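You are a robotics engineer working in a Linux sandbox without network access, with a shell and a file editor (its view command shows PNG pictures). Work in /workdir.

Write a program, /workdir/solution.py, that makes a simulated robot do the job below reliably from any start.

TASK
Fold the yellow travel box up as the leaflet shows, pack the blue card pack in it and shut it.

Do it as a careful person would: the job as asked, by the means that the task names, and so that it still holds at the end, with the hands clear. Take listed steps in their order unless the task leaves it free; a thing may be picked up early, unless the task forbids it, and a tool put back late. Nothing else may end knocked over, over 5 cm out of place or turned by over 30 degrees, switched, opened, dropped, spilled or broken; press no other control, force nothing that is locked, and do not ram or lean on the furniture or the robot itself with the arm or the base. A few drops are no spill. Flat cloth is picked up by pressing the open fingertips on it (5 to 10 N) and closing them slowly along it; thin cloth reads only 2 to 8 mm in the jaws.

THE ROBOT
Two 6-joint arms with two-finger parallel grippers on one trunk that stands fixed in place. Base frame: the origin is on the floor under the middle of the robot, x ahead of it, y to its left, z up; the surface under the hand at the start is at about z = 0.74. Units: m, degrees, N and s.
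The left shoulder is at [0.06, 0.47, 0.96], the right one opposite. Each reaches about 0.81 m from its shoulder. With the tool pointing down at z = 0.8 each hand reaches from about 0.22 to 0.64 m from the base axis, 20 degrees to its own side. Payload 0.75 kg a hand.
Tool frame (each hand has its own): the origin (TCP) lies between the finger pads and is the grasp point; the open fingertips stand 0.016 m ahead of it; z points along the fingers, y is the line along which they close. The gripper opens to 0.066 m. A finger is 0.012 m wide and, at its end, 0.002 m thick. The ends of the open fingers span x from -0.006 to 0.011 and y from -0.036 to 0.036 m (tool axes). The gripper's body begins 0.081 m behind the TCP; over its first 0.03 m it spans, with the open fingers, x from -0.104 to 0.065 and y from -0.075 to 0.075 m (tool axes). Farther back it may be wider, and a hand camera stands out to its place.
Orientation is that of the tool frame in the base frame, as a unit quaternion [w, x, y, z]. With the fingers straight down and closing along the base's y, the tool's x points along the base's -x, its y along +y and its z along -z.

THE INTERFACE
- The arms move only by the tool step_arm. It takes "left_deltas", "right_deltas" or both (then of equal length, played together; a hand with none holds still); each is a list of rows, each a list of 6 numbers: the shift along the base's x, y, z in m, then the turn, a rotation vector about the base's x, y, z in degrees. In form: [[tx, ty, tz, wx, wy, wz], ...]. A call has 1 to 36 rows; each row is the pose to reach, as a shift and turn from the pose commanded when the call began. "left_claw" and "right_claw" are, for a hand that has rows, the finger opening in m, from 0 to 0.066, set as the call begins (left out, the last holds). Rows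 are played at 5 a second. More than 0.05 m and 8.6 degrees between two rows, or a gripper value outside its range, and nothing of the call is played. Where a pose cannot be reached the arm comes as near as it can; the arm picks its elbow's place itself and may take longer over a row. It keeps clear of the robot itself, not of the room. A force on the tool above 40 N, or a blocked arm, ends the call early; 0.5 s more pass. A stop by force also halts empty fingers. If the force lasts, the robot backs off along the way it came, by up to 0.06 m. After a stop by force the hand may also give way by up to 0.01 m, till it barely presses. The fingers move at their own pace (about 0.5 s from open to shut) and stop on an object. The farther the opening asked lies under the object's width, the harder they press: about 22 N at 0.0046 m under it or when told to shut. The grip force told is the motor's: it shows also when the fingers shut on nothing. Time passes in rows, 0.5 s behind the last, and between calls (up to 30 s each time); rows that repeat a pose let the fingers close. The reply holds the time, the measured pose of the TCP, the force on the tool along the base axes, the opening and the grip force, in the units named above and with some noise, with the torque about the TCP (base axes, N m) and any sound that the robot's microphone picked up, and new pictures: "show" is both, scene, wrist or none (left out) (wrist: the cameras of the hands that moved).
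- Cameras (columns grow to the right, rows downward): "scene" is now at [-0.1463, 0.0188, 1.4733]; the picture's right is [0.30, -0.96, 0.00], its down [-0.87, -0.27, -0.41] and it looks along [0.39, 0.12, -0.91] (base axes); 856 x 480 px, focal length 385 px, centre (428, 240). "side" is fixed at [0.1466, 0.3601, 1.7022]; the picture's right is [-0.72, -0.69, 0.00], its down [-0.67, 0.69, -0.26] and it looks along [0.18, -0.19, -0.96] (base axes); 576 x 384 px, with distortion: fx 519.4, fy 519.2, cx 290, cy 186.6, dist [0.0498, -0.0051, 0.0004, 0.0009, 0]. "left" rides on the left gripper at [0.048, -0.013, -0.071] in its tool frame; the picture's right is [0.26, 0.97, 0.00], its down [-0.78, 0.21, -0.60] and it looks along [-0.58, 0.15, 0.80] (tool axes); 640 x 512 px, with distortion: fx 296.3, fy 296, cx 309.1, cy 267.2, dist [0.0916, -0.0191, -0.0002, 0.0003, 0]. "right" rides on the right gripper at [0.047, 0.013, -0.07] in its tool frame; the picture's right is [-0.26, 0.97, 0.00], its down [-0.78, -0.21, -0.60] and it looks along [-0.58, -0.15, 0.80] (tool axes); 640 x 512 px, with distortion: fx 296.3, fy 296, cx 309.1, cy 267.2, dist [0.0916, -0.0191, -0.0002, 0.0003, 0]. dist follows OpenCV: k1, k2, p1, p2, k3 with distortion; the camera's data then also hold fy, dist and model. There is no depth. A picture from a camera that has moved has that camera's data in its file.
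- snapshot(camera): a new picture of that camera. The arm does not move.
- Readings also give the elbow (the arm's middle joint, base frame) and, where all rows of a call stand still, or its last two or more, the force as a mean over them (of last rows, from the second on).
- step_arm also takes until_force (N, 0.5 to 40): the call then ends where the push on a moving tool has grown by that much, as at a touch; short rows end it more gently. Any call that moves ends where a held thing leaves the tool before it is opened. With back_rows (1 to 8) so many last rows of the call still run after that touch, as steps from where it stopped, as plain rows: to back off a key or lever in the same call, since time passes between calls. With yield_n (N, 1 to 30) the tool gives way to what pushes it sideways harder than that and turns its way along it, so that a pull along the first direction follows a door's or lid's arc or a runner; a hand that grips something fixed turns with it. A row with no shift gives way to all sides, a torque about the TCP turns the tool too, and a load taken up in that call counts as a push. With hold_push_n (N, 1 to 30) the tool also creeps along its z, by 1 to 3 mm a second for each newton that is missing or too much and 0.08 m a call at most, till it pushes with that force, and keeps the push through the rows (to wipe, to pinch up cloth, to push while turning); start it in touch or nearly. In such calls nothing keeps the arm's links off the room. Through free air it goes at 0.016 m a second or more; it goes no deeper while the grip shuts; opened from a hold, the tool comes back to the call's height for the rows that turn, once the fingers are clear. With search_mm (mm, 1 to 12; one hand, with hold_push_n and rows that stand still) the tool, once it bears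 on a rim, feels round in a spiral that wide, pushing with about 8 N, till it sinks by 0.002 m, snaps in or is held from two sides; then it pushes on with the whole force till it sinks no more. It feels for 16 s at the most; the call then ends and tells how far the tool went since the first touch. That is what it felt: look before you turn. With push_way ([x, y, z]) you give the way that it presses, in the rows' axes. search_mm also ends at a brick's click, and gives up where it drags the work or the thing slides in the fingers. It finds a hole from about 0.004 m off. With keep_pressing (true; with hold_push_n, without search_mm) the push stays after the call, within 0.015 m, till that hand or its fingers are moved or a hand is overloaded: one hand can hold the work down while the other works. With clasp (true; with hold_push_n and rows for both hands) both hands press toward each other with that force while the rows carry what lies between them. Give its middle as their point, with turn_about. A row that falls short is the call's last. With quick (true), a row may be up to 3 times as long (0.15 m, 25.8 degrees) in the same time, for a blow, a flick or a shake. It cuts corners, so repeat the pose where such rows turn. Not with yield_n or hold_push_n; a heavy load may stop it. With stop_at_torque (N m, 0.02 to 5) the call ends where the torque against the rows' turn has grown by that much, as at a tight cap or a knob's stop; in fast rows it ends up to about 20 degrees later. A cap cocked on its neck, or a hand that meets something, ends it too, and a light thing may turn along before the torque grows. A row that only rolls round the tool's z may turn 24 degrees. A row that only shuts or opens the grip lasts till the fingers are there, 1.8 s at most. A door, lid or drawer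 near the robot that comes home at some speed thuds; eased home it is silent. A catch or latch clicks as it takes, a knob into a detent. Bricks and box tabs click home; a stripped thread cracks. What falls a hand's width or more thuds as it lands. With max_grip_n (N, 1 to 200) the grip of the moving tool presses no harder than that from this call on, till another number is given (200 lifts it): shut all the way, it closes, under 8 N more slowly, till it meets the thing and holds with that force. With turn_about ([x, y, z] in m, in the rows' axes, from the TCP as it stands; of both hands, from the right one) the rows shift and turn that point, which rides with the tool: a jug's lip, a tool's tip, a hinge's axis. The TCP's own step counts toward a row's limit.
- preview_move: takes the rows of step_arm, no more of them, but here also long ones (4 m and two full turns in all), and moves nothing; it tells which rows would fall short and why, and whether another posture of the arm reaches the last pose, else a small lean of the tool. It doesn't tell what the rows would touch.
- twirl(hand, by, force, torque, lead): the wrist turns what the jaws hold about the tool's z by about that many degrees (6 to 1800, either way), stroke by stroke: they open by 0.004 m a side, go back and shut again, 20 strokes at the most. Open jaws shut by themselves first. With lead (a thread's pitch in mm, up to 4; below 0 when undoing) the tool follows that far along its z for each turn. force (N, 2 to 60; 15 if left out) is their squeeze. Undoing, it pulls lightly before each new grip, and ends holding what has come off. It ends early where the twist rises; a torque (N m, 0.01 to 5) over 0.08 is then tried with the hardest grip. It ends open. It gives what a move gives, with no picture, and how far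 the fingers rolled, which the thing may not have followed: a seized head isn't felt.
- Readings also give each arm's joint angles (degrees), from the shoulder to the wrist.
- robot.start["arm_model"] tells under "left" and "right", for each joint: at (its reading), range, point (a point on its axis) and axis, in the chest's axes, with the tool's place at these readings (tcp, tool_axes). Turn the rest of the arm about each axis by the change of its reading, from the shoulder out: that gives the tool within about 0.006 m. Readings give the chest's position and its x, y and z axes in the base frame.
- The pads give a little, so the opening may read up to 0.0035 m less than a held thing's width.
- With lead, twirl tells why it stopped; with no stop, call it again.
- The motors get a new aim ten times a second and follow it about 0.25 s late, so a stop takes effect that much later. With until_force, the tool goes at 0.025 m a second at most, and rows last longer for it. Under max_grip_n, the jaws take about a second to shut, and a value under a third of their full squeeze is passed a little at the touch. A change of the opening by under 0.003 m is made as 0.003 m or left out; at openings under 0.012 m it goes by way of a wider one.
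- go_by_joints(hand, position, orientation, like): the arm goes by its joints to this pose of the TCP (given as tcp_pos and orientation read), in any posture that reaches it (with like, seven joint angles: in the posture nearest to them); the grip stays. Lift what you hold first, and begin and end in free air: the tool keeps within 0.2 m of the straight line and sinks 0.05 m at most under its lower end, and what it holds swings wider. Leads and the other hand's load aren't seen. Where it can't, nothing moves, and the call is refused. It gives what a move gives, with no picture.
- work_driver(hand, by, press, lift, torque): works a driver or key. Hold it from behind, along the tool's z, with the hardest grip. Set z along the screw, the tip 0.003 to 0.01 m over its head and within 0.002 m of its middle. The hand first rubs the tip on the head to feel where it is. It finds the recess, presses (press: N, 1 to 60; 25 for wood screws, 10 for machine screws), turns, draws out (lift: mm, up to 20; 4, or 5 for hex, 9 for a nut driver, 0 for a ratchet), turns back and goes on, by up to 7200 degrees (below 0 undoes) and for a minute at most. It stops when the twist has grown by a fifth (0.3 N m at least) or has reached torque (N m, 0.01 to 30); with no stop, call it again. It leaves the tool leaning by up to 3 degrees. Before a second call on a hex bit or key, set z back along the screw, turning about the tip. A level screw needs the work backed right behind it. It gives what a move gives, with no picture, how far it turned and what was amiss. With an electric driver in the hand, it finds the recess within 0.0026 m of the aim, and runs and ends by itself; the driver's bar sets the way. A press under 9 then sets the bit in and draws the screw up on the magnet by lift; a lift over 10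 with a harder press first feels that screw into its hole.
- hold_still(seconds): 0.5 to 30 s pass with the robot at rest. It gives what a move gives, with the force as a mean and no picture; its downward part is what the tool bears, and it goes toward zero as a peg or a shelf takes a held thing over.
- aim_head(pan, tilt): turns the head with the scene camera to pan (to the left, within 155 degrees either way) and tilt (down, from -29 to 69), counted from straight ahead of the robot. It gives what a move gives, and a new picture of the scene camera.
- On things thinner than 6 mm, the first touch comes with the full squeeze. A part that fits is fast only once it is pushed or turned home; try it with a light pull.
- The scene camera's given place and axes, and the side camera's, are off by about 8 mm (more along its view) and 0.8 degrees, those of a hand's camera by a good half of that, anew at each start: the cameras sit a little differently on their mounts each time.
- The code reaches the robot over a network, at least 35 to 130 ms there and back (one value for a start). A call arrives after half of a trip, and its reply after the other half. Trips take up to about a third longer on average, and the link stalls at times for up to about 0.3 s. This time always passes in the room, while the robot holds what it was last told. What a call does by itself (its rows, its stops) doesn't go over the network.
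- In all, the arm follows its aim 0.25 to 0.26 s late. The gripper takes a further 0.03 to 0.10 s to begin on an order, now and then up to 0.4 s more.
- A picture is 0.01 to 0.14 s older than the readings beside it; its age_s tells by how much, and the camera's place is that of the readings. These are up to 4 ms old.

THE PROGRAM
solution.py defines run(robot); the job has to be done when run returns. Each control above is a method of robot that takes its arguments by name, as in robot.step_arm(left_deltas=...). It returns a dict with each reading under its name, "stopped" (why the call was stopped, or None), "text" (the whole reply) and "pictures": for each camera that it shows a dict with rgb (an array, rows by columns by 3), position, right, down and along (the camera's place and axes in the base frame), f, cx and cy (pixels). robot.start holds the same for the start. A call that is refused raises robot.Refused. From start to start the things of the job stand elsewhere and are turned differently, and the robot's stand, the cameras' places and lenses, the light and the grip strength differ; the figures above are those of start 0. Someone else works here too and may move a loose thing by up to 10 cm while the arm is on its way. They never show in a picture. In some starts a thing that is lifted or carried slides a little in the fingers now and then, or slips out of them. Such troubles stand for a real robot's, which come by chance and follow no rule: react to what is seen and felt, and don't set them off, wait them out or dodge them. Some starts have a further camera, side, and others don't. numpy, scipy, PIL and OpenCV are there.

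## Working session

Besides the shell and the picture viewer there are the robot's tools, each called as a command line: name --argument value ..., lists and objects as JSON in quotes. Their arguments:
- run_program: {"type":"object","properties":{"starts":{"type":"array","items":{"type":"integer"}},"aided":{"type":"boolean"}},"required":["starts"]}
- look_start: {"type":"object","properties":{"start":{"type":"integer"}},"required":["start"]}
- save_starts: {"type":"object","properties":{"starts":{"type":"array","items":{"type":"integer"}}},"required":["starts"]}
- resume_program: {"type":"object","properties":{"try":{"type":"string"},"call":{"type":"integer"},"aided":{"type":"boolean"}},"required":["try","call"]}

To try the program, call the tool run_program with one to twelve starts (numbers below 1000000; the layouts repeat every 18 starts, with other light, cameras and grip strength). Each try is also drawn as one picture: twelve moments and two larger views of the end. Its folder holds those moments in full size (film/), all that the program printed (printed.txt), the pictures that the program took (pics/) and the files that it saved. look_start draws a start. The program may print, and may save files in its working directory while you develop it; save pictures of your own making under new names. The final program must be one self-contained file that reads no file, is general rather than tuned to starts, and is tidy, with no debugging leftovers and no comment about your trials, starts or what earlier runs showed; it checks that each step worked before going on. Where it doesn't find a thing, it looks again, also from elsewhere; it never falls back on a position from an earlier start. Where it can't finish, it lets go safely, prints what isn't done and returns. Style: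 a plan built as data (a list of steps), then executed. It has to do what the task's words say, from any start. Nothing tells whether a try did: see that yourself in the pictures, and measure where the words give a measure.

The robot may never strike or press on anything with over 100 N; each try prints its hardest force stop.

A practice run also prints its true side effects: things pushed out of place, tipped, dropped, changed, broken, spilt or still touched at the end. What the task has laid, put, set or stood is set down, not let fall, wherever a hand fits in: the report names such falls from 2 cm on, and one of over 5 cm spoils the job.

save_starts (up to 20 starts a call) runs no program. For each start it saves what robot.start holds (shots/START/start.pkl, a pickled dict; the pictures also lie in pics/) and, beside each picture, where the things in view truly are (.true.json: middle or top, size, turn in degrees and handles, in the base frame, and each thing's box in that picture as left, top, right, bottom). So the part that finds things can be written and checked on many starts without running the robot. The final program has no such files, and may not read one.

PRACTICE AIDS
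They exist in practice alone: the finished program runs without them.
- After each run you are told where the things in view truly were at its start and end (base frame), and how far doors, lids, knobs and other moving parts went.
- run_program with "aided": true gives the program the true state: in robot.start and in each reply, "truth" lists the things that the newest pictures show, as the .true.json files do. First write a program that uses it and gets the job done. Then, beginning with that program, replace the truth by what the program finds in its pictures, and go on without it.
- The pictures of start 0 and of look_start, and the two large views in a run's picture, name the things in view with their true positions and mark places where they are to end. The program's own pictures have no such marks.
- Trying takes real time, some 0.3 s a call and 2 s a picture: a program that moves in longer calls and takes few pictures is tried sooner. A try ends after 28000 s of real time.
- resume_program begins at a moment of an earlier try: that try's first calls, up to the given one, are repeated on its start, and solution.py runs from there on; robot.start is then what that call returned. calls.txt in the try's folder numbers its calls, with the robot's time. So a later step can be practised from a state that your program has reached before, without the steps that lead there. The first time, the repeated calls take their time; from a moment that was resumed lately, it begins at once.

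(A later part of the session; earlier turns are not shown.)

```bash
cd /workdir && wc -l src/*.py && cat src/50_job.py
```

```text
  182 src/10_geometry.py
  120 src/20_box.py
  342 src/30_vision.py
   65 src/35_things.py
   56 src/38_room.py
  201 src/40_motion.py
  300 src/45_bench.py
  588 src/50_job.py
  100 src/60_plan.py
 1954 total


# ---------------------------------------------------------------- the job

@dataclass
class Spot:
    """A place for the box, unless the leaflet is so near that it would leave less than a gap, or less room from the box's middle."""
    x: float
    y: float
    gap: float = 0.027
    room: float = 0


NEAR_SPOT = Spot(0.335, 0.06)
BACK_SPOT = Spot(0.4, 0.03, gap=0.072)
FRONT_SPOT = Spot(0.4, 0.03)
WALL_SPOT = Spot(0.4, 0.03, room=0.168)
CLOSE_SPOT = Spot(0.358, 0.03)
PACK_SPOT = np.array([0.43, -0.29])


@dataclass
class Flap:
    """A flap to be lifted by an edge. The tables go by its crease's angle."""
    crease: str
    edge: tuple
    out: float
    way: float
    slide: float
    torque: float
    lean: dict
    back: dict
    squeeze: dict
    rub: tuple = (4, 4)
    depth: float = 16
    lowest: float = -1
    stirs: dict = field(default_factory=dict)
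    width: float = WIDE_OPEN

    def stop(self, angle, flip, lean=None, shift=(0, 0, 0), back=None):
        """The hand's pose and push with the edge swung up by an angle."""
        def table(values):
            return np.interp(angle, list(values), list(values.values()))

        panel, out = PANELS[self.crease], bearing(self.out)
        swing = about(panel.pivot, panel.axis * angle * DEG)
        edge = np.array([*self.edge, 0]) * MM
        lean = (table(self.lean) if lean is None else lean) * DEG
        along, inside = -np.sin(lean) * out - np.cos(lean) * Z, swing.R @ Z
        outward = unit(np.cross(along, swing.R @ np.cross(Z, out)))
        face = along - 0.09 * outward
        face = unit(face - max(0, face @ inside) * inside)
        tip = swing(edge + shift) + (table(self.back) if back is None else back) * MM * face
        tip[2] = max(tip[2], self.lowest * MM)
        lever = np.linalg.norm(np.cross(panel.axis, edge - panel.pivot))
        push = self.torque / lever * np.clip(0.25 + angle / 16, 0, 1) * Z - table(self.squeeze) * out
        return hand_at(tip, pointing(along, flip * outward), flip, self.width), swing.R @ push


@dataclass
class Sweep:
    """A panel to be led round by the closed fingers. Spots (mm) and tilts (heading, lean, toward) go from flat to bent."""
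    crease: str
    angle: float
    force: float
    spots: list
    tilts: list
    holds: Holds
    dwell: float = 15
    rest: float = 0.6
    stirs: dict = field(default_factory=dict)

    def between(self, values, degrees):
        return np.array([np.interp(degrees, np.linspace(0, self.angle, len(values)), each) for each in np.transpose(values)])

    def spot(self, degrees):
        return np.array([*self.between(self.spots, degrees), 0]) * MM

    def stop(self, belief, degrees, side, variant, push):
        """The pose in which the fingers just touch the panel at an angle, and their push."""
        heading, lean, toward = self.between(self.tilts, degrees) + variant
        poses = fold(belief.frame(), belief.angles() | {self.crease: degrees * DEG})
        pose = hand_at(poses[self.crease](self.spot(degrees)), belief.frame().R @ attitude(heading * side, lean, toward * side))
        normal, depth = poses[self.crease].R[:, 2], 0
        for name in (name for name in moved_by(self.crease) if poses[name].R[:, 2] @ normal > 0.7):
            local = (poses[name].inverse() @ pose)(CLOSED_FINGERS)
            depth = local[BLANK.label(local) == NAMES.index(name), 2].max(initial=depth)
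        return Pose(pose.p - (depth + CARD / 2) * normal, pose.R), push * normal


@dataclass
class Twist:
    """A panel to be pinched at a spot (mm) and led through some sets of angles, the last of which it is to rest at."""
    panel: str
    spot: tuple
    slants: tuple
    path: list
    push: tuple
    holds: Holds
    dwell: float = 15

    def stops(self, belief, grip, first, last, push=0):
        """The hand's poses from one set of angles to another."""
        angles = [belief.angles() | {name: angle * DEG for name, angle in each.items()} for each in (first, last)]
        count = 2 + int(max(abs(angles[1][name] - angles[0][name]) for name in CREASES) / (12 * DEG))
        return [(fold(belief.frame(), {name: np.interp(share, (0, 1), [each[name] for each in angles]) for name in CREASES})[self.panel] @ grip,
                 push * belief.frame().R @ self.push) for share in np.linspace(0, 1, count)]


class Folder(Bench):
    """The robot's skills with this box."""

    def recover(self, creases):
        """After a mishap: backs off, finds the box again, and measures the creases that were being worked."""
        self.withdraw()
        if not self.fit_box(self.picture("scene"), 5 * MM):
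            self.locate_box(np.arange(-60, 61, 5))
        for crease in creases:
            self.measure("right" if crease.startswith("right") else "left", crease, self.belief.angle(crease)[0])
        if not self.packed:
            self.locate_pack("scene")

    def survey(self):
        for hand in HANDS:
            self.jump(hand, parking(hand))
        self.leaflet = find_leaflet(self.belief, self.locate_box(np.arange(-180, 180, 4)))
        self.locate_pack("scene")
        self.calibrate_roughly()
        self.leaflet = find_leaflet(self.belief, self.picture("scene"))
        self.locate_pack("scene")

    def calibrate_roughly(self):
        for hand in HANDS:
            side, frame = SIDE[hand], self.belief.frame()
            spots = [hand_at(frame.p + [0.03, side * away, 0.15], attitude(-20 * side, lean, 100 * side))
                     for away, lean in ((0.05, 10), (0.1, 20), (0.15, 30), (0.2, 35))]
            room = Room(self.surroundings(), self.body(other(hand)))
            self.travel(hand, self.choose(hand, [(k * MM, [spot], spot) for k, spot in enumerate(spots)], WIDE_OPEN, room),
                        WIDE_OPEN, show="wrist")
            view = self.picture(hand)
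            self.belief.fit(view, self.belief.finger_edges)
            if not self.fit_box(view, 0):
                raise Failed("the box is not where it was")
            self.park(hand)

    def calibrate(self):
        for hand in HANDS:
            side = SIDE[hand]
            for point, R in (((-10, 130, 70), attitude(-90 * side, 25, 80 * side)), ((40, 120, 60), attitude(0, 35, 80 * side)),
                             ((0, 130, 70), attitude(-170 * side, 10, 90 * side))):
                self.travel(hand, self.belief.frame() @ hand_at(np.array(point) * [1, side, 1] * MM, R), WIDE_OPEN, show="wrist")
                self.look(hand, 0)

    def find_pack_below(self, hand, R):
        """Brings the hand over the pack and finds it closely."""
        for _ in range(3):
            self.travel(hand, hand_at(self.pack.p + 0.1 * Z, R), WIDE_OPEN, show="wrist")
            if self.locate_pack(hand):
                return
        raise Failed("the pack is never where it was")

    def clear_pack(self):
        """Slides the pack aside under the closed fingers."""
        hand, R = "right", attitude(30, 10, -90)
        self.find_pack_below(hand, R)
        start, end = (hand_at([*place[:2], TABLE_Z + 24 * MM], R) for place in (self.pack.p, PACK_SPOT))
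        self.move({hand: [raised(start, 0.03), raised(start, 6 * MM)]}, grip={hand: 0})
        pull = 2 * unit(end.p - start.p) - 6 * Z
        self.move({hand: [(start, -6 * Z), (start, pull), (end, pull), (end, -4 * Z)]}, speed=0.06)
        self.move({hand: [raised(end, 0.01), raised(end, 0.07)]})
        self.move({hand: [raised(end, 0.09)]}, grip={hand: WIDE_OPEN}, pause=2, show="wrist")
        self.locate_pack(hand)

    def pack_is_clear(self):
        return np.linalg.norm(self.pack.p[:2] - PACK_SPOT) < 0.04

    def limit(self, spot):
        """How far out the leaflet lets the box's middle lie."""
        cloud = np.vstack([pose(PANEL_CLOUDS[name]) for name, pose in fold(Pose(), self.belief.angles()).items()])
        foot = self.leaflet[np.abs(self.leaflet[:, 1] - spot.y) < 0.15, 0].min(initial=1)
        return foot - max(spot.room, (cloud @ [1, 0, -0.15]).max() + spot.gap)

    def frame_at(self, spot):
        return Pose([min(spot.x, self.limit(spot)), spot.y, self.belief.frame().p[2]])

    def lies_at(self, spot, slack=1.0):
        shift, turned = self.belief.frame().gap(self.frame_at(spot))
        return shift < slack * 15 * MM and turned < slack * 5 * DEG and self.belief.frame().p[0] < self.limit(spot) + 9 * MM

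    def drag_box(self, spot):
        """Slides the box to a spot, square to the robot, under the closed fingers of both hands."""
        def spots(hand):
            if self.belief.angle(hand + " outer")[0] < 5:
                return [(0, 150, 1), (0, 115, 1), (140, 95, 1)][:3 if self.belief.angle("back")[0] < 5 else 2]
            return [(-10, 86.5, 48)] if self.belief.angle(hand + " top")[0] > 80 else [(-20, 55, 1), (0, 55, 1)]

        self.let_go()
        self.park("right")
        frame, goal, grips = self.belief.frame(), self.frame_at(spot), {}
        frames = [frame.toward(goal, share) for share in (0, 0.5, 1)]
        room = Room(self.surroundings(), *[box_cloud(each, self.belief.angles()) for each in frames])
        for hand in HANDS:
            ways, beside = [], Room(arm=[frame(grip(gripper_cloud(0))) for grip in grips.values()])
            for (k, (u, v, w)), (cost, R) in product(enumerate(spots(hand)), pressing_attitudes(hand)):
                grip = hand_at(np.array([u, v * SIDE[hand], w]) * MM, R)
                if beside.clearance(frame(grip(gripper_cloud(0, False)))) > 15 * MM:
                    ways.append((cost + k * 2 * MM, [each @ grip for each in frames], grip))
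            grips[hand] = self.choose(hand, ways, 0, room)
            self.travel(hand, raised(frame @ grips[hand], 0.04), 0, show="wrist")
            self.look(hand)
        frame = self.belief.frame()
        frames = [frame.toward(goal, share) for share in np.linspace(0, 1, 5)]
        self.move({hand: [raised(frame @ grip, 5 * MM), (frame @ grip, -6 * Z)] for hand, grip in grips.items()}, speed=0.04)
        paths = {}
        for hand, grip in grips.items():
            pull = 2 * unit((goal @ grip).p - (frame @ grip).p) - 6 * Z
            paths[hand] = [(each @ grip, pull) for each in frames] + [(goal @ grip, -6 * Z)]
        self.move(paths, speed=0.05, spin=15)
        self.move({hand: [raised(self.aim(hand), 4 * MM), raised(self.aim(hand), 0.07)] for hand in HANDS}, show="wrist")
        self.belief.place(*goal.p[:2], 0, 10 * MM, 4 * DEG)
        for hand in HANDS:
            self.look(hand, 0)

    def plan_lift(self, hand, flap, angles, holds, *entry):
        """Picks the way round for the hand, and has the other hand hold the box clear of its path. `entry` says how the hand comes in."""
        frame, ways = self.belief.frame(), []
        for flip in (1, -1):
            poses = [frame @ flap.stop(angle, flip, *more)[0] for angle, *more in [*entry, *zip(angles)]]
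            camera_away = poses[0].R[:, 0] @ (frame(np.array([np.mean(holds.us), np.mean(holds.vs), 0]) * MM) - poses[0].p) < 0
            ways.append((4 * MM * camera_away, poses, (flip, poses)))
        flip, poses = self.choose(hand, ways, flap.width, Room(self.surroundings(), self.box(but=moved_by(flap.crease))))
        self.hold(other(hand), holds, self.sweep(hand, poses, flap.width), *[self.box({flap.crease: angle}) for angle in angles])
        return flip

    def swing_up(self, hand, flap, flip, first, last, dwell):
        """Swings a flap up from one angle to another, holds it there a while and lets it spring back."""
        for a, b in zip((first, 30, 90), (30, 90, last)):
            if a < min(b, last):
                self.move({hand: [self.on_box(*flap.stop(each, flip)) for each in np.linspace(max(a, first), min(b, last), 7)]}, speed=0.03, spin=20)
        self.take(self.robot.hold_still(seconds=dwell))
        rest = 4 + (0.44 + 0.0065 * dwell) * last
        self.belief.expect_all({flap.crease: rest} | flap.stirs)
        self.move({hand: [self.on_box(flap.stop(each, flip)[0]) for each in np.linspace(last, max(5, rest - 16), 6)]}, speed=0.06)
        self.move({hand: [drawn_back(self.aim(hand), (flap.depth + 24) * MM)]}, show="wrist")
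        self.measure(hand, flap.crease, rest)

    def raise_flap(self, hand, flap, angles, holds, dwell):
        """Reaches under a flap that already stands off the table, and swings it up to the first of some angles that there is room for."""
        first, shift = self.belief.angle(flap.crease)[0] - 10, flap.depth * MM * bearing(flap.out)
        for angle in angles:
            try:
                flip = self.plan_lift(hand, flap, np.linspace(first, angle, 6), holds, (first, None, shift))
                break
            except NoRoom:
                if angle == angles[-1]:
                    raise
        outside = flap.stop(first, flip, shift=shift)[0]
        self.travel(hand, self.belief.frame() @ raised(outside, 20 * MM), flap.width, show="wrist")
        self.look(hand)
        self.move({hand: [self.on_box(outside), self.on_box(flap.stop(first, flip)[0])]}, speed=0.04)
        self.swing_up(hand, flap, flip, first, angle, dwell)

    def scoop(self, hand, flap, angle, holds):
        """Works a fingertip under the edge of a flat flap and bends it up a little."""
        out = bearing(flap.out)
        along, start = np.cross(Z, out) * np.sign(flap.slide), -abs(flap.slide)
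        flip = self.plan_lift(hand, flap, np.linspace(0, angle, 4), holds, (0, 4, (start * along + 10 * out + 24 * Z) * MM, 0),
                              (0, 4, start * MM * along, 0))

        def stop(lean, way, away, height, push=0, down=0, drag=0):
            pose = flap.stop(0, flip, lean, (way * along + away * out + (height - 1) * Z) * MM, 0)[0]
            return self.on_box(pose, drag * along - push * out - down * Z)

        def felt(lean):
            tip = [TIP_X, flip * flap.width / 2, TIP_Z]
            miss = self.belief.frame().R.T @ (self.tool(hand)(tip) - stop(lean, 0, 0, 0)[0](tip)) / MM
            return miss @ along, miss @ out, miss[2]

        def braced(push):
            return self.aim(other(hand)), self.on_box(Pose(), max(0, push - 5) * out - HOLDING * Z)[1]

        self.travel(hand, stop(4, start, 10, 25)[0], flap.width, show="wrist")
        self.look(hand)
        lean, (rise, force) = flap.lean[0], flap.rub
        for push in force + np.arange(3):
            self.move({hand: [stop(4, start, 6, 8)]})
            self.move({hand: [stop(4, start, 5, 0, 0, 4), stop(4, start, 0, 0, 6, 4), stop(4, start, 0, 0, max(6, push), 3)],
                       other(hand): [braced(0), braced(0), braced(push)]}, speed=0.02)
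            way, away, table = felt(4)
            self.move({hand: [stop(4, way, away - height ** 2 / 80, table + height, push - height / 6) for height in np.linspace(0, rise, 4)]}, speed=0.01)
< truncated lines 302-346 >
..., a, b)]
            ways.append((k * MM, [drawn_back(poses[0], 0.07)] + poses, (grip, poses)))
        grip, poses = self.choose(hand, ways, 0.04, Room(self.surroundings(), self.box(but=moved_by("lid"))))
        if twist.holds:
            self.hold(other(hand), twist.holds, self.sweep(hand, poses, 0.04), *[self.box(each) for each in twist.path])
        else:
            self.let_go()
            self.park(other(hand))
        self.travel(hand, drawn_back(poses[0], 0.075), 0.05, show="wrist")
        self.look(hand)
        self.move({hand: twist.stops(self.belief, grip, {}, {})[:1]}, speed=0.06)
        self.move({hand: [self.aim(hand)]}, grip={hand: 0}, pause=4)
        self.move({hand: [stop for a, b in zip([{}] + twist.path, twist.path[:-1]) for stop in twist.stops(self.belief, grip, a, b, 1)]}, speed=0.05)
        self.take(self.robot.hold_still(seconds=twist.dwell))
        self.move({hand: twist.stops(self.belief, grip, bent, rest, 0.5)}, speed=0.05)
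        self.move({hand: [self.aim(hand)]}, grip={hand: 0.04}, pause=3)
        self.belief.expect_all(rest)
        self.move({hand: [drawn_back(self.aim(hand), 0.075)]}, show="wrist")
        self.measure(hand, *list(rest.items())[-1])

    def roll_wall(self, hand, holds):
        """Rolls a side wall's inner panel over the ears with one finger, and squeezes it home against the other."""
        side = SIDE[hand]

        def stop(v, w, lean, width, *push):
            R = turn(-12 * DEG * Y) @ attitude(0, lean, 90 * side)
            return self.on_box(hand_at(np.array([-32, v * side, w]) * MM, R, -side, width * MM), (0, push[0] * side, push[1]))

        def rising():
            first = np.clip(self.belief.angle(hand + " outer")[0] - 6, 16, 65)
            rows = [(90.6 + 97.4 * np.cos(a), 97.4 * np.sin(a) - 17, 30, 50, -1.2 * np.sin(a), 1.2 * np.cos(a))
                    for a in np.linspace(first, 80, 6) * DEG]
            return [(rows[0][0] + 14, *rows[0][1:4], 0, 0)] + rows + ROLL_OVER

        poses = [stop(*row)[0] for row in rising() + FOLD_DOWN]
        self.hold(other(hand), holds, self.sweep(hand, poses, 0.05))
        self.travel(hand, drawn_back(poses[0], 0.06), 0.05, show="wrist")
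        self.look(hand)
        self.move({hand: [stop(*rising()[0])]})
        self.move({hand: [stop(*row) for row in rising()]}, speed=0.04)
        for before, row in zip(ROLL_OVER[-1:] + FOLD_DOWN, FOLD_DOWN):
            self.move({hand: [stop(*row)]}, speed=0.03, spin=15, grip={hand: before[3] * MM}, pause=1)
        self.clicks = 0
        self.grip(hand, 0, 7, max_grip_n=8)
        self.let_go()
        for squeeze in (200, 8):
            self.grip(hand, 0, 6, max_grip_n=squeeze)
        for push in (8, 12, 16, 20):
            if not self.tabs_clicked():
                self.move({hand: [stop(85, 9, 0, 6, 0, -push)]}, speed=0.02, pause=2)
        self.move({hand: [(self.tool(hand), -2 * Z)]}, speed=0.02)
        self.move({hand: [self.aim(hand)]}, grip={hand: 0.03}, pause=3, max_grip_n=200)
        self.move({hand: [drawn_back(self.aim(hand), 0.075)]}, show="wrist")
        for name in ("top", "inner", "front ear", "back ear"):
            self.belief.expect(f"{hand} {name}", 90, 2)
        self.measure(hand, hand + " outer", 90)

    def seat_wall(self, hand):
        """Presses a rolled wall's top down, so that its tabs go home."""
        spot = np.array([-5, 86.5 * SIDE[hand], 48]) * MM
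        ways = [(cost, [self.belief.frame() @ hand_at(spot, R)], hand_at(spot, R)) for cost, R in pressing_attitudes(hand)
                if abs(R[0, 1]) > 0.9 and abs(R[1, 2]) < 0.1]
        pose = self.choose(hand, ways, 0, Room(self.surroundings(), self.box(), arm=[self.body(other(hand))]))
        self.travel(hand, self.belief.frame() @ raised(pose, 0.04), 0, show="wrist")
        self.look(hand)
        self.move({hand: [self.on_box(raised(pose, 6 * MM))]})
        self.move({hand: [self.on_box(pose, -(9 + 3.5 * self.attempt) * Z)]}, speed=0.02, pause=2)
        self.move({hand: [self.on_box(raised(pose, 2 * MM)), self.on_box(raised(pose, 0.04))]}, show="wrist")
        self.look(hand)

    def tabs_clicked(self):
        return self.clicks >= 2

    def load_pack(self):
        """Lifts the pack over the side wall, sets it down on the box's floor and sees that it lies there."""
        hand = "right"
        self.let_go()
        self.park(other(hand))
        self.find_pack_below(hand, attitude(0, 8, 180))
        goal, ways = Pose([-2 * MM, 0, CARD / 2]), []
        for heading, lean in product((0, 180), (8, 13, 18, 21)):
            grip = hand_at(np.array([-12, 0, 6]) * MM, attitude(heading, lean, 180))
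            ways.append((lean * 0.2 * MM, [self.pack @ grip, self.belief.frame() @ goal @ grip], grip))
        grip = self.choose(hand, ways, WIDE_OPEN, Room(self.box(), self.leaflet, ROBOT_PLATE), 3 * MM)
        self.travel(hand, raised(self.pack @ grip, 0.05), WIDE_OPEN, show="wrist")
        if not self.locate_pack(hand):
            raise Failed("the pack has been moved")
        self.move({hand: [self.pack @ grip]}, speed=0.06)
        self.grip(hand, 0, 5)
        try:
            self.carry(hand, grip, goal)
        finally:
            self.carrying = False
            self.grip(hand, WIDE_OPEN)
        self.move({hand: [drawn_back(self.aim(hand), 0.08)]}, show="wrist")
        self.look(hand)
        self.locate_pack(hand)

    def carry(self, hand, grip, goal):
        if not 0.045 < self.arms[hand].width < 0.06:
            raise Failed("the fingers have missed the pack")
        self.carrying = True
        self.move({hand: [raised(self.aim(hand), 0.015)]}, speed=0.05)
        beside = Pose([0, -0.15, 0])
        self.move({hand: [self.on_box(raised(beside @ grip, 0.015)), self.on_box(raised(beside @ grip, 0.062)),
                          self.on_box(raised(goal @ grip, 0.062)), self.on_box(raised(goal @ grip, 0.012))]}, show="wrist")
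        self.fit_box(self.picture(hand))
        self.carrying = False
        self.move({hand: [self.on_box(goal @ grip, -3 * Z)]}, speed=0.03)

    def pack_is_in(self):
        u, v, _ = self.belief.frame().inverse()(self.pack.p)
        self.packed = -14 * MM < u < 20 * MM and abs(v) < 50 * MM
        return self.packed

    def squeeze_wing(self, hand, holds, gap=21):
        """Slides the open fingers over the lid's edge, so that one tips the wing in, and squeezes the wing toward the lid."""
        side, ways = SIDE[hand], []

        def stop(way, v, ahead, push=0):
            slant, flip = way
            lid = self.belief.poses()["lid"]
            grip = hand_at(np.array([175, v * side, ahead]) * MM, pointing(bearing(-side * (90 + slant)), flip * Z))
            return lid @ grip, lid.R @ (-side * push * Y)

        path = [(118, 4), (100, 5, 0.5), (90, 11, 2), (80, 13, 3.5), (62, 13, 3), (46, 13, 1)]
        for way in product((15, 5, 25), (1, -1)):
            poses = [stop(way, *row)[0] for row in [(170, 4)] + path]
            ways.append((abs(way[0] - 15) * 0.1 * MM, poses, (way, poses)))
        way, poses = self.choose(hand, ways, 0.05, Room(self.surroundings(), self.box(but=moved_by("lid"))))
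        self.hold(other(hand), holds, self.sweep(hand, poses, 0.05), self.box({hand + " wing": 150}))
        self.travel(hand, poses[0], 0.032, show="wrist")
        self.look(hand)
        self.move({hand: [stop(way, *path[0])]})
        for part in (path[:3], path[3:5], path[5:]):
            self.move({hand: [stop(way, *row) for row in part]}, speed=0.03)
        self.move({hand: [stop(way, 46, gap / 2)]}, grip={hand: gap * MM}, pause=3)
        self.take(self.robot.hold_still(seconds=15))
        self.move({hand: [stop(way, 46, 20)]}, grip={hand: 0.056}, speed=0.03, pause=1)
        self.belief.expect(hand + " wing", 86, 6)
        self.move({hand: [stop(way, 150, 20)]}, show="wrist")
        self.measure(hand, hand + " wing", 86)

    def tuck_in(self, hand):
        """With the other hand behind the box, two fingers astride the lid's front edge lead the tuck flap in and press the lid shut."""
        back, side, width, reach = other(hand), SIDE[hand], 42 * MM, 31 * MM
        self.let_go()

        def stop(way, lid, tuck, force=0, opening=width, shift=(0, 0, 0)):
            flip, aside = way
            poses = fold(Pose(), {"back": 90 * DEG, "lid": lid * DEG, "tuck": tuck * DEG})
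            behind = np.sqrt(width ** 2 - (reach * np.sin(tuck * DEG)) ** 2) - reach * np.cos(tuck * DEG)
            front = poses["tuck"]([0.2127 + reach, -10 * MM * side, -CARD / 2])
            rear = poses["lid"]([0.2127 - behind, -10 * MM * side, -CARD / 2 - 1 * MM])
            lean = max(0, np.arcsin(unit(rear - front)[2]) / DEG)
            pose = hand_at(front + np.array(shift) * MM, turn(-side * aside * DEG * X) @ attitude(flip * 90, lean, 180), flip, width)
            pose = pose @ Pose([0, flip * (opening - width) / 2, 0])
            return self.on_box(pose, force * poses["tuck"].R[:, 2] + 1.5 * poses["lid"].R[:, 2] * (force > 0))

        def pressing(lid, lean, opening=width, force=2):
            flip, aside = way
            rear = fold(Pose(), {"back": 90 * DEG, "lid": lid * DEG})["lid"]([0.175, -10 * MM * side, -CARD / 2])
            R = turn(-side * aside * DEG * X) @ attitude(flip * 90, lean, 180)
            return self.on_box(hand_at(rear, R, -flip, opening), -force * Z)

        lid, tuck = self.belief.angle("lid")[0], self.belief.angle("tuck")[0]
        path = [(lid, tuck, 0, width, (-3, 0, 14)), (lid, tuck, 0), (lid + 5, tuck + 15, 1), (50, 82, 3), (57, 96, 3), (61, 104, 3), (64, 106, 3), (71, 104, 3)]
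        ways = []
        for way in product((1, -1), (10, 20, 0)):
            poses = [stop(way, *row)[0] for row in path]
            ways.append((abs(way[1] - 10) * 0.1 * MM, poses, (way, poses)))
        way, poses = self.choose(hand, ways, WIDE_OPEN, Room(self.surroundings(), self.box(but=moved_by("lid"))))
        ways = []
        for heading, lean, toward in product((-40, -20, 60, -120), (35, 45), (50, 65)):
            pose = hand_at(np.array([60.5, -10 * side, 36]) * MM, attitude(-heading * side, lean, -toward * side))
            ways.append((0, [self.belief.frame() @ pose], pose))
        brace = self.choose(back, ways, 0, Room(self.surroundings(), self.box(), arm=self.sweep(hand, poses, width)))
        self.park(hand)
        self.travel(back, self.belief.frame() @ Pose(brace.p + [0.015, 0, 0.015], brace.R), 0, show="wrist")
        self.look(back)
        self.move({back: [self.on_box(brace)]}, speed=0.04)
        self.travel(hand, raised(poses[0], 0.03), width, show="wrist")
        self.look(hand)
        self.move({hand: [stop(way, *row) for row in path[:2]]}, speed=0.04)
        more = {each: np.zeros(3) for each in HANDS}
        for part in (path[2:4], path[4:5], path[5:6], path[6:7], path[6:7], path[7:]):
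            stops = [stop(way, *row) for row in part]
            self.move({hand: [(pose, push + more[hand]) for pose, push in stops],
                       back: [(self.on_box(brace)[0], more[back] - 0.7 * push * [1, 1, 0]) for _, push in stops]}, speed=0.03)
            for each in HANDS:
                more[each] = more[each] + 0.7 * self.arms[each].lacking()
        self.move({hand: [pressing(72, 18), pressing(74, 8)], back: [self.on_box(brace)]}, speed=0.03)
        self.move({hand: [pressing(74, 8, WIDE_OPEN)]}, grip={hand: WIDE_OPEN}, speed=0.03, pause=1)
        self.move({hand: [pressing(82, 8, WIDE_OPEN), pressing(90, 8, WIDE_OPEN, 6)]}, speed=0.02, pause=3)
        self.take(self.robot.hold_still(seconds=15))
        self.move({hand: [raised(self.aim(hand), 0.004), raised(self.aim(hand), 0.07)],
                   back: [self.on_box(Pose(brace.p + [0.008, 0, 0.004], brace.R)), self.on_box(Pose(brace.p + [0.015, 0, 0.04], brace.R))]},
                  speed=0.05, show="wrist")
        self.belief.expect("tuck", 90, 4)
        self.measure(hand, "lid", 89)


WING = Flap("left wing", (160, 120.5), 90, 90, 22, 0.08, lean={0: 35}, back={0: 5, 15: 8}, squeeze={10: 3, 30: 1.5}, rub=(13, 9))
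BACK = Flap("back", (165, 82.8), 90, 0, 22, 0.19, lean={0: 52}, back={0: -22, 10: -6, 25: 10, 45: 18}, squeeze={15: 1.5, 60: 0.5}, depth=45, lowest=4)
FRONT = Flap("front", (-102, 50), 180, 180, 22, 0.19, lean={0: 28, 40: 25}, back={0: 5, 15: 7, 80: 11},
             squeeze={5: 3, 25: 1.5, 50: 0}, rub=(6, 5))
FRONT_OVER = replace(FRONT, edge=(-102, 62), lean={0: 28, 40: 25, 70: 25, 153: 42},
                     stirs={"left front ear": -5, "right front ear": -5})


BESIDE_FLOOR = Holds((-12, -24, 0), (-110, -120, -130, -150), 0.05)
BACK_OVER = Sweep("back", 158, 2, [(180, 70), (180, 70), (130, 68)], [(160, 58, 105), (160, 55, 72), (168, 50, 66)],
                  BESIDE_FLOOR, rest=0.57,
                  stirs={"lid": 7, "front": 78, "left back ear": -9, "right back ear": -9, "left wing": 18})


BACK_HALF = Sweep("back", 118, 2, [(180, 70), (180, 70), (160, 69)], [(160, 58, 105), (160, 56, 80), (164, 52, 69)],
                  BESIDE_FLOOR, rest=0.57)
FRONT_NUDGE = Sweep("front", 96, 3, [(-92, 50)] * 2, [(-80, 25, 120)] * 2,
                    Holds((0, -15, 15, -30), (20, 0, -25, -45, -65, -115, -140)), 1, 0.92)


def lid_back(angle):
    return Twist("lid", (122, 64), (35, 25, 45), [{"back": 92, "lid": 0}, {"back": 92, "lid": -angle}, {"back": 91, "lid": -0.55 * angle}],
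                 (-4, 0, 0), Holds((-20, -35, -5), (0, 25, -25, 45, -45)), 5)


FLOOR_FRONT = Holds((-20, -35), (45, 60, -45, -60))
TUCK = Twist("tuck", (236, 60), (28, 22), [{"tuck": 92}, {"tuck": 48}], (0, 0, 0), FLOOR_FRONT, 1)


LID_DOWN = Twist("tuck", (236, 60), (18, 12, 25), [{"lid": 52}, {"lid": 28}], (0, 0, -4), None, 10)


def wing(hand):
    return Twist(hand + " wing", (175, 103), (42, 45, 38), [{hand + " wing": 85}, {hand + " wing": 45}], (0, 0, 0), FLOOR_FRONT, 5)


def ear(hand, wall):
    side, way = SIDE[hand], {"front": -1, "back": 1}[wall]
    tilts = {"front": [(-25, 46, 104), (0, 48, 108), (20, 45, 85)], "back": [(-50, 45, 78), (-40, 45, 90), (5, 47, 110)]}[wall]
    return Sweep(f"{hand} {wall} ear", 148, 1.2, [(way * u, side * v) for u, v in ((64, 130), (74, 129), (68, 129))], tilts,
                 Holds((0, -15, 15, -30), (0, 20, -25, -45, -65)).on(side))


def side_flap(hand):
    side = SIDE[hand]
    return Flap(hand + " outer", (-8, 187.5 * side), 90 * side, 90, -16 * side, 0.13, lean={0: 30, 75: 30, 115: 45},
                back={0: 6, 35: 9, 80: 14, 115: 20}, squeeze={10: 3, 30: 2, 60: 0}, rub=(6, 5), width=0.056)


# The inner fingertip's way in rolling a side wall over: v, w (mm), lean, opening (mm), push along v and w (N).
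ROLL_OVER = [(92, 82, 30, 50, -2.5, 0), (73, 79, 30, 50, -2.5, -1.5), (61, 68, 30, 50, -1.5, -2.5), (57, 59, 30, 50, 0, -3)]
FOLD_DOWN = [(54, 49, 22, 42, 0, -3), (55, 39, 13, 38, 0, -3), (60, 28, 9, 33, 0, -2.5), (66, 18, 6, 27, 0, -2), (73, 11, 3, 19, 0, -1), (85, 9, 0, 6, 0, 0)]
```

```bash
cd /workdir && cat src/60_plan.py && cat src/20_box.py
```

```text
# ---------------------------------------------------------------- the plan

@dataclass
class Step:
    """An action with its arguments, done with the box near a spot. It is repeated until its goal is met:
    either ranges for some creases' angles, or a test. A step that is `optional` may fall short of it."""
    name: str
    action: str
    arguments: tuple = ()
    goal: object = None
    spot: object = None
    tries: int = 4
    optional: bool = False

    def met(self, folder):
        return self.goal(folder) if callable(self.goal) else self.goal is not None and folder.meets(self.goal)


def move_box(name, spot):
    return Step(name, "drag_box", (spot,), lambda folder: folder.lies_at(spot))


def side_wall(hand, lid):
    holds = Holds((-15, -25, 0, 15), (0, -20, -30, -40)).on(SIDE[hand])
    return [
        Step("set the front wall upright", "sweep_round", ("left", FRONT_NUDGE), {"front": (86, 100)}, WALL_SPOT, 3, True),
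        Step("lean the lid back", "twist", (other(hand), lid_back(lid)), {"lid": (-45, -0.3 * lid), "back": (86, 96)}, WALL_SPOT, 3, True),
        Step(f"raise the {hand} outer wall", "scoop", (hand, side_flap(hand), 70, holds), {hand + " outer": (22, 100)}, WALL_SPOT, 6),
        Step(f"fold the {hand} inner wall over the ears", "roll_wall", (hand, holds), {hand + " outer": (84, 96), hand + " top": (80, 100)}),
        Step(f"click the {hand} wall's tabs home", "seat_wall", (hand,), Folder.tabs_clicked, None, 3, True),
    ]


PLAN = [
    Step("find the blank, the pack and the leaflet", "survey"),
    Step("slide the pack out of the way", "clear_pack", (), Folder.pack_is_clear),
    move_box("square the blank up", NEAR_SPOT),
    Step("match the hands to their cameras", "calibrate"),
    Step("tip a wing up as a handle", "scoop", ("left", WING, 30, Holds((170, 150, 135), (0, 20, -25, -50))),
         {"left wing": (7, 90)}, NEAR_SPOT, 6),
    Step("raise the back wall", "raise_flap", ("left", BACK, (97, 85, 72), Holds((0, -20, -40), (0, -20, -40, -60)), 20), {"back": (28, 100)}, NEAR_SPOT),
    move_box("slide the box out", BACK_SPOT),
    Step("raise the back wall clear of the leaflet", "sweep_round", ("left", BACK_HALF),
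         lambda folder: folder.limit(BACK_SPOT) > 0.39 or folder.meets({"back": (60, 100)}), BACK_SPOT),
    move_box("slide the box farther out", FRONT_SPOT),
    Step("raise the front wall", "scoop", ("left", FRONT, 60, Holds((5, -15, 25), (15, 0, -15, -30, -45, -60))), {"front": (18, 100)}, FRONT_SPOT, 6),
    Step("crease the front wall", "raise_flap", ("left", FRONT_OVER, (153,), Holds((20, 33, 10), (0, -15, -30, -45, -60)), 15), {"front": (78, 100)}, FRONT_SPOT),
    Step("crease the back wall", "sweep_round", ("left", BACK_OVER), {"back": (80, 100)}, BACK_SPOT),
    *[Step(f"fold the {hand} {wall} ear in", "sweep_round", (hand, ear(hand, wall)), {f"{hand} {wall} ear": (74, 110)}, WALL_SPOT)
      for hand in HANDS for wall in ("front", "back")],
    *side_wall("right", 24),
    *side_wall("left", 45),
    Step("put the pack in the box", "load_pack", (), Folder.pack_is_in, WALL_SPOT),
    move_box("draw the box nearer", CLOSE_SPOT),
    Step("crease the tuck flap", "twist", ("right", TUCK), {"tuck": (35, 75)}),
    *[Step(f"bend the {hand} wing in", "twist", (hand, wing(hand)), {hand + " wing": (30, 110)}) for hand in ("right", "left")],
    *[Step(f"crease the {hand} wing", "squeeze_wing", (hand, FLOOR_FRONT), {hand + " wing": (78, 110)}) for hand in HANDS],
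    Step("lower the lid with the wings inside", "twist", ("right", LID_DOWN), {"lid": (20, 100)}, CLOSE_SPOT),
    Step("tuck the flap in and shut the lid", "tuck_in", ("right",), {"lid": (85, 100)}, CLOSE_SPOT),
]


def achieve(folder, step):
    """Does one step. After a mishap it backs off, finds the things again and tries once more."""
    mishap = False
    for folder.attempt in range(step.tries):
        try:
            if mishap:
                folder.recover(step.goal if isinstance(step.goal, dict) else ())
            mishap = False
            if step.met(folder):
                return
            if step.spot is not None and not folder.lies_at(step.spot, 1.7):
                folder.drag_box(step.spot)
            getattr(folder, step.action)(*step.arguments)
            if step.goal is None or step.met(folder):
                return
        except (Failed, folder.robot.Refused) as trouble:
            print(f"Trying to {step.name}: {trouble}.")
            mishap = True
    if not step.optional:
        raise Failed(f"the robot could not {step.name}")
    if mishap:
        folder.recover(())


def run(robot):
    folder, left = Folder(robot), list(PLAN)
    try:
        while left:
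            achieve(folder, left[0])
            del left[0]
    except (Failed, robot.Refused) as trouble:
        print(f"Stopped, as {trouble}. Not done: {'; '.join(step.name for step in left)}.")
    try:
        folder.withdraw()
    except (Failed, robot.Refused) as trouble:
        print(f"The hands could not be parked: {trouble}.")


# ---------------------------------------------------------------- the box
# Its frame: origin in the middle of the floor, u toward the lid, v to the left, w up. Outlines are in mm.

CARD = 1.6 * MM


@dataclass
class Panel:
    parent: str
    pivot: np.ndarray
    axis: np.ndarray
    outline: np.ndarray

    def middle(self):
        return np.array([*self.outline.mean(0), 0])


def make_panels():
    def mirrored(half):
        return half + [(u, -v) for u, v in half[::-1]]

    def panel(parent, pivot, axis, outline):
        return Panel(parent, np.array([*pivot, 0]) * MM, axis, np.array(outline, float) * MM)

    ear = [(57.5, 88.4), (57.5, 135.5), (61, 139), (86.5, 139), (100, 114), (101.5, 88.4)]
    inner = [(53.3, 142.6), (50.6, 188), (41, 188), (39.5, 190), (20.5, 190), (19, 188)]
    panels = {
        "floor": panel(None, (0, 0), Z, mirrored([(-56, 90.6), (56, 90.6)])),
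        "front": panel("floor", (-56, 0), Y, mirrored(
            [(-92, 1.5), (-93.5, 5.5), (-97.5, 9.5), (-103, 11), (-103, 88.4), (-56, 88.4)])),
        "back": panel("floor", (56, 0), -Y, mirrored([(56, 88.4), (103, 88.4), (103, 82.8)])),
        "lid": panel("back", (103, 0), -Y, mirrored([(103, 82.8), (212.7, 82.8), (212.7, 77)])),
        "tuck": panel("lid", (212.7, 0), -Y, mirrored([(212.7, 77), (235, 77), (245, 74), (252, 67), (254.7, 57)])),
    }
    for hand, sign in SIDE.items():
        for name, parent, hinge, outline in [
            ("front ear", "front", 88.4, [(-u, v) for u, v in ear]),
            ("back ear", "back", 88.4, ear),
            ("outer", "floor", 90.6, [(-55.8, 90.6), (-55.8, 137.8), (55.8, 137.8), (55.8, 90.6)]),
            ("top", hand + " outer", 137.8, [(-53.5, 137.8), (-53.5, 142.6), (53.5, 142.6), (53.5, 137.8)]),
            ("inner", hand + " top", 142.6, inner + [(-u, v) for u, v in inner[::-1]]),
            ("wing", "lid", 82.8, [(104.5, 82.8), (107, 92), (115.5, 102), (130, 112.5), (155, 120.5),
                                   (196.5, 120.5), (209.5, 82.8)]),
        ]:
            panels[f"{hand} {name}"] = panel(parent, (0, sign * hinge), sign * X, [(u, sign * v) for u, v in outline])
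    return panels


PANELS = make_panels()
NAMES = list(PANELS)
CREASES = NAMES[1:]
SLOTS = [np.array([(a * 18, b * 83), (a * 42, b * 83), (a * 42, b * 87), (a * 18, b * 87)]) * MM
         for a in (1, -1) for b in (1, -1)]


def carried_by(name):
    """The creases that move a panel."""
    return [] if name == "floor" else [name] + carried_by(PANELS[name].parent)


@lru_cache
def moved_by(crease):
    """The panels that a crease moves."""
    return [name for name in CREASES if crease in carried_by(name)]


def fold(frame, angles):
    """Each panel's pose, for the box's frame and its creases' angles."""
    poses = {"floor": frame}
    for name in CREASES:
        panel = PANELS[name]
        poses[name] = poses[panel.parent] @ about(panel.pivot, panel.axis * angles.get(name, 0))
    return poses


class Blank:
    """The flat blank as a map of panels, and points along the panels' rims."""
    CELL = 0.25 * MM
    CORNER = np.array([-110, -200]) * MM

    def __init__(self):
        self.map = np.full((1600, 1500), -1, np.int32)
        loops = [(k, PANELS[name].outline) for k, name in enumerate(NAMES)] + [(-1, slot) for slot in SLOTS]
        for label, loop in loops:
            cv2.fillPoly(self.map, [np.int32(np.round((loop - self.CORNER) / self.CELL))], label)
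        rims = []
        for label, loop in loops:
            for a, b in zip(loop, np.roll(loop, -1, 0)):
                count = int(np.linalg.norm(b - a) / (3 * MM))
                normal = unit([b[1] - a[1], a[0] - b[0]])
                for share in (np.arange(count) + 0.5) / max(count, 1):
                    point = a + share * (b - a)
                    out = normal if self.label(point - 0.6 * MM * normal) == max(label, 0) else -normal
                    beyond = self.label(point + 0.6 * MM * out)
                    if beyond < max(label, 0):
                        rims.append((max(label, 0), beyond, *point, 0, *out, 0))
        rims = np.array(rims)
        self.panel, self.hinged = rims[:, 0].astype(int), rims[:, 1] >= 0
        self.point, self.normal = rims[:, 2:5], rims[:, 5:]

    def label(self, points):
        cells = np.nan_to_num((np.asarray(points)[..., :2] - self.CORNER) / self.CELL + 0.5)
        cells = np.clip(cells, 0, [1499, 1599]).astype(int)
        return self.map[cells[..., 1], cells[..., 0]]

    def cast(self, poses, origin, rays, panels=NAMES):
        """The first panel that each ray meets (-1 for none), and how far off."""
        label, reach = np.full(rays.shape[:-1], -1), np.full(rays.shape[:-1], np.inf)
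        for name in panels:
            k = NAMES.index(name)
            start, way = poses[name].inverse()(origin), rays @ poses[name].R
            length = -start[2] / np.where(np.abs(way[..., 2]) < 1e-9, 1e-9, way[..., 2])
            hit = (length > 0) & (length < reach) & (self.label(start + length[..., None] * way) == k)
            label[hit], reach[hit] = k, length[hit]
        return label, reach


BLANK = Blank()
```

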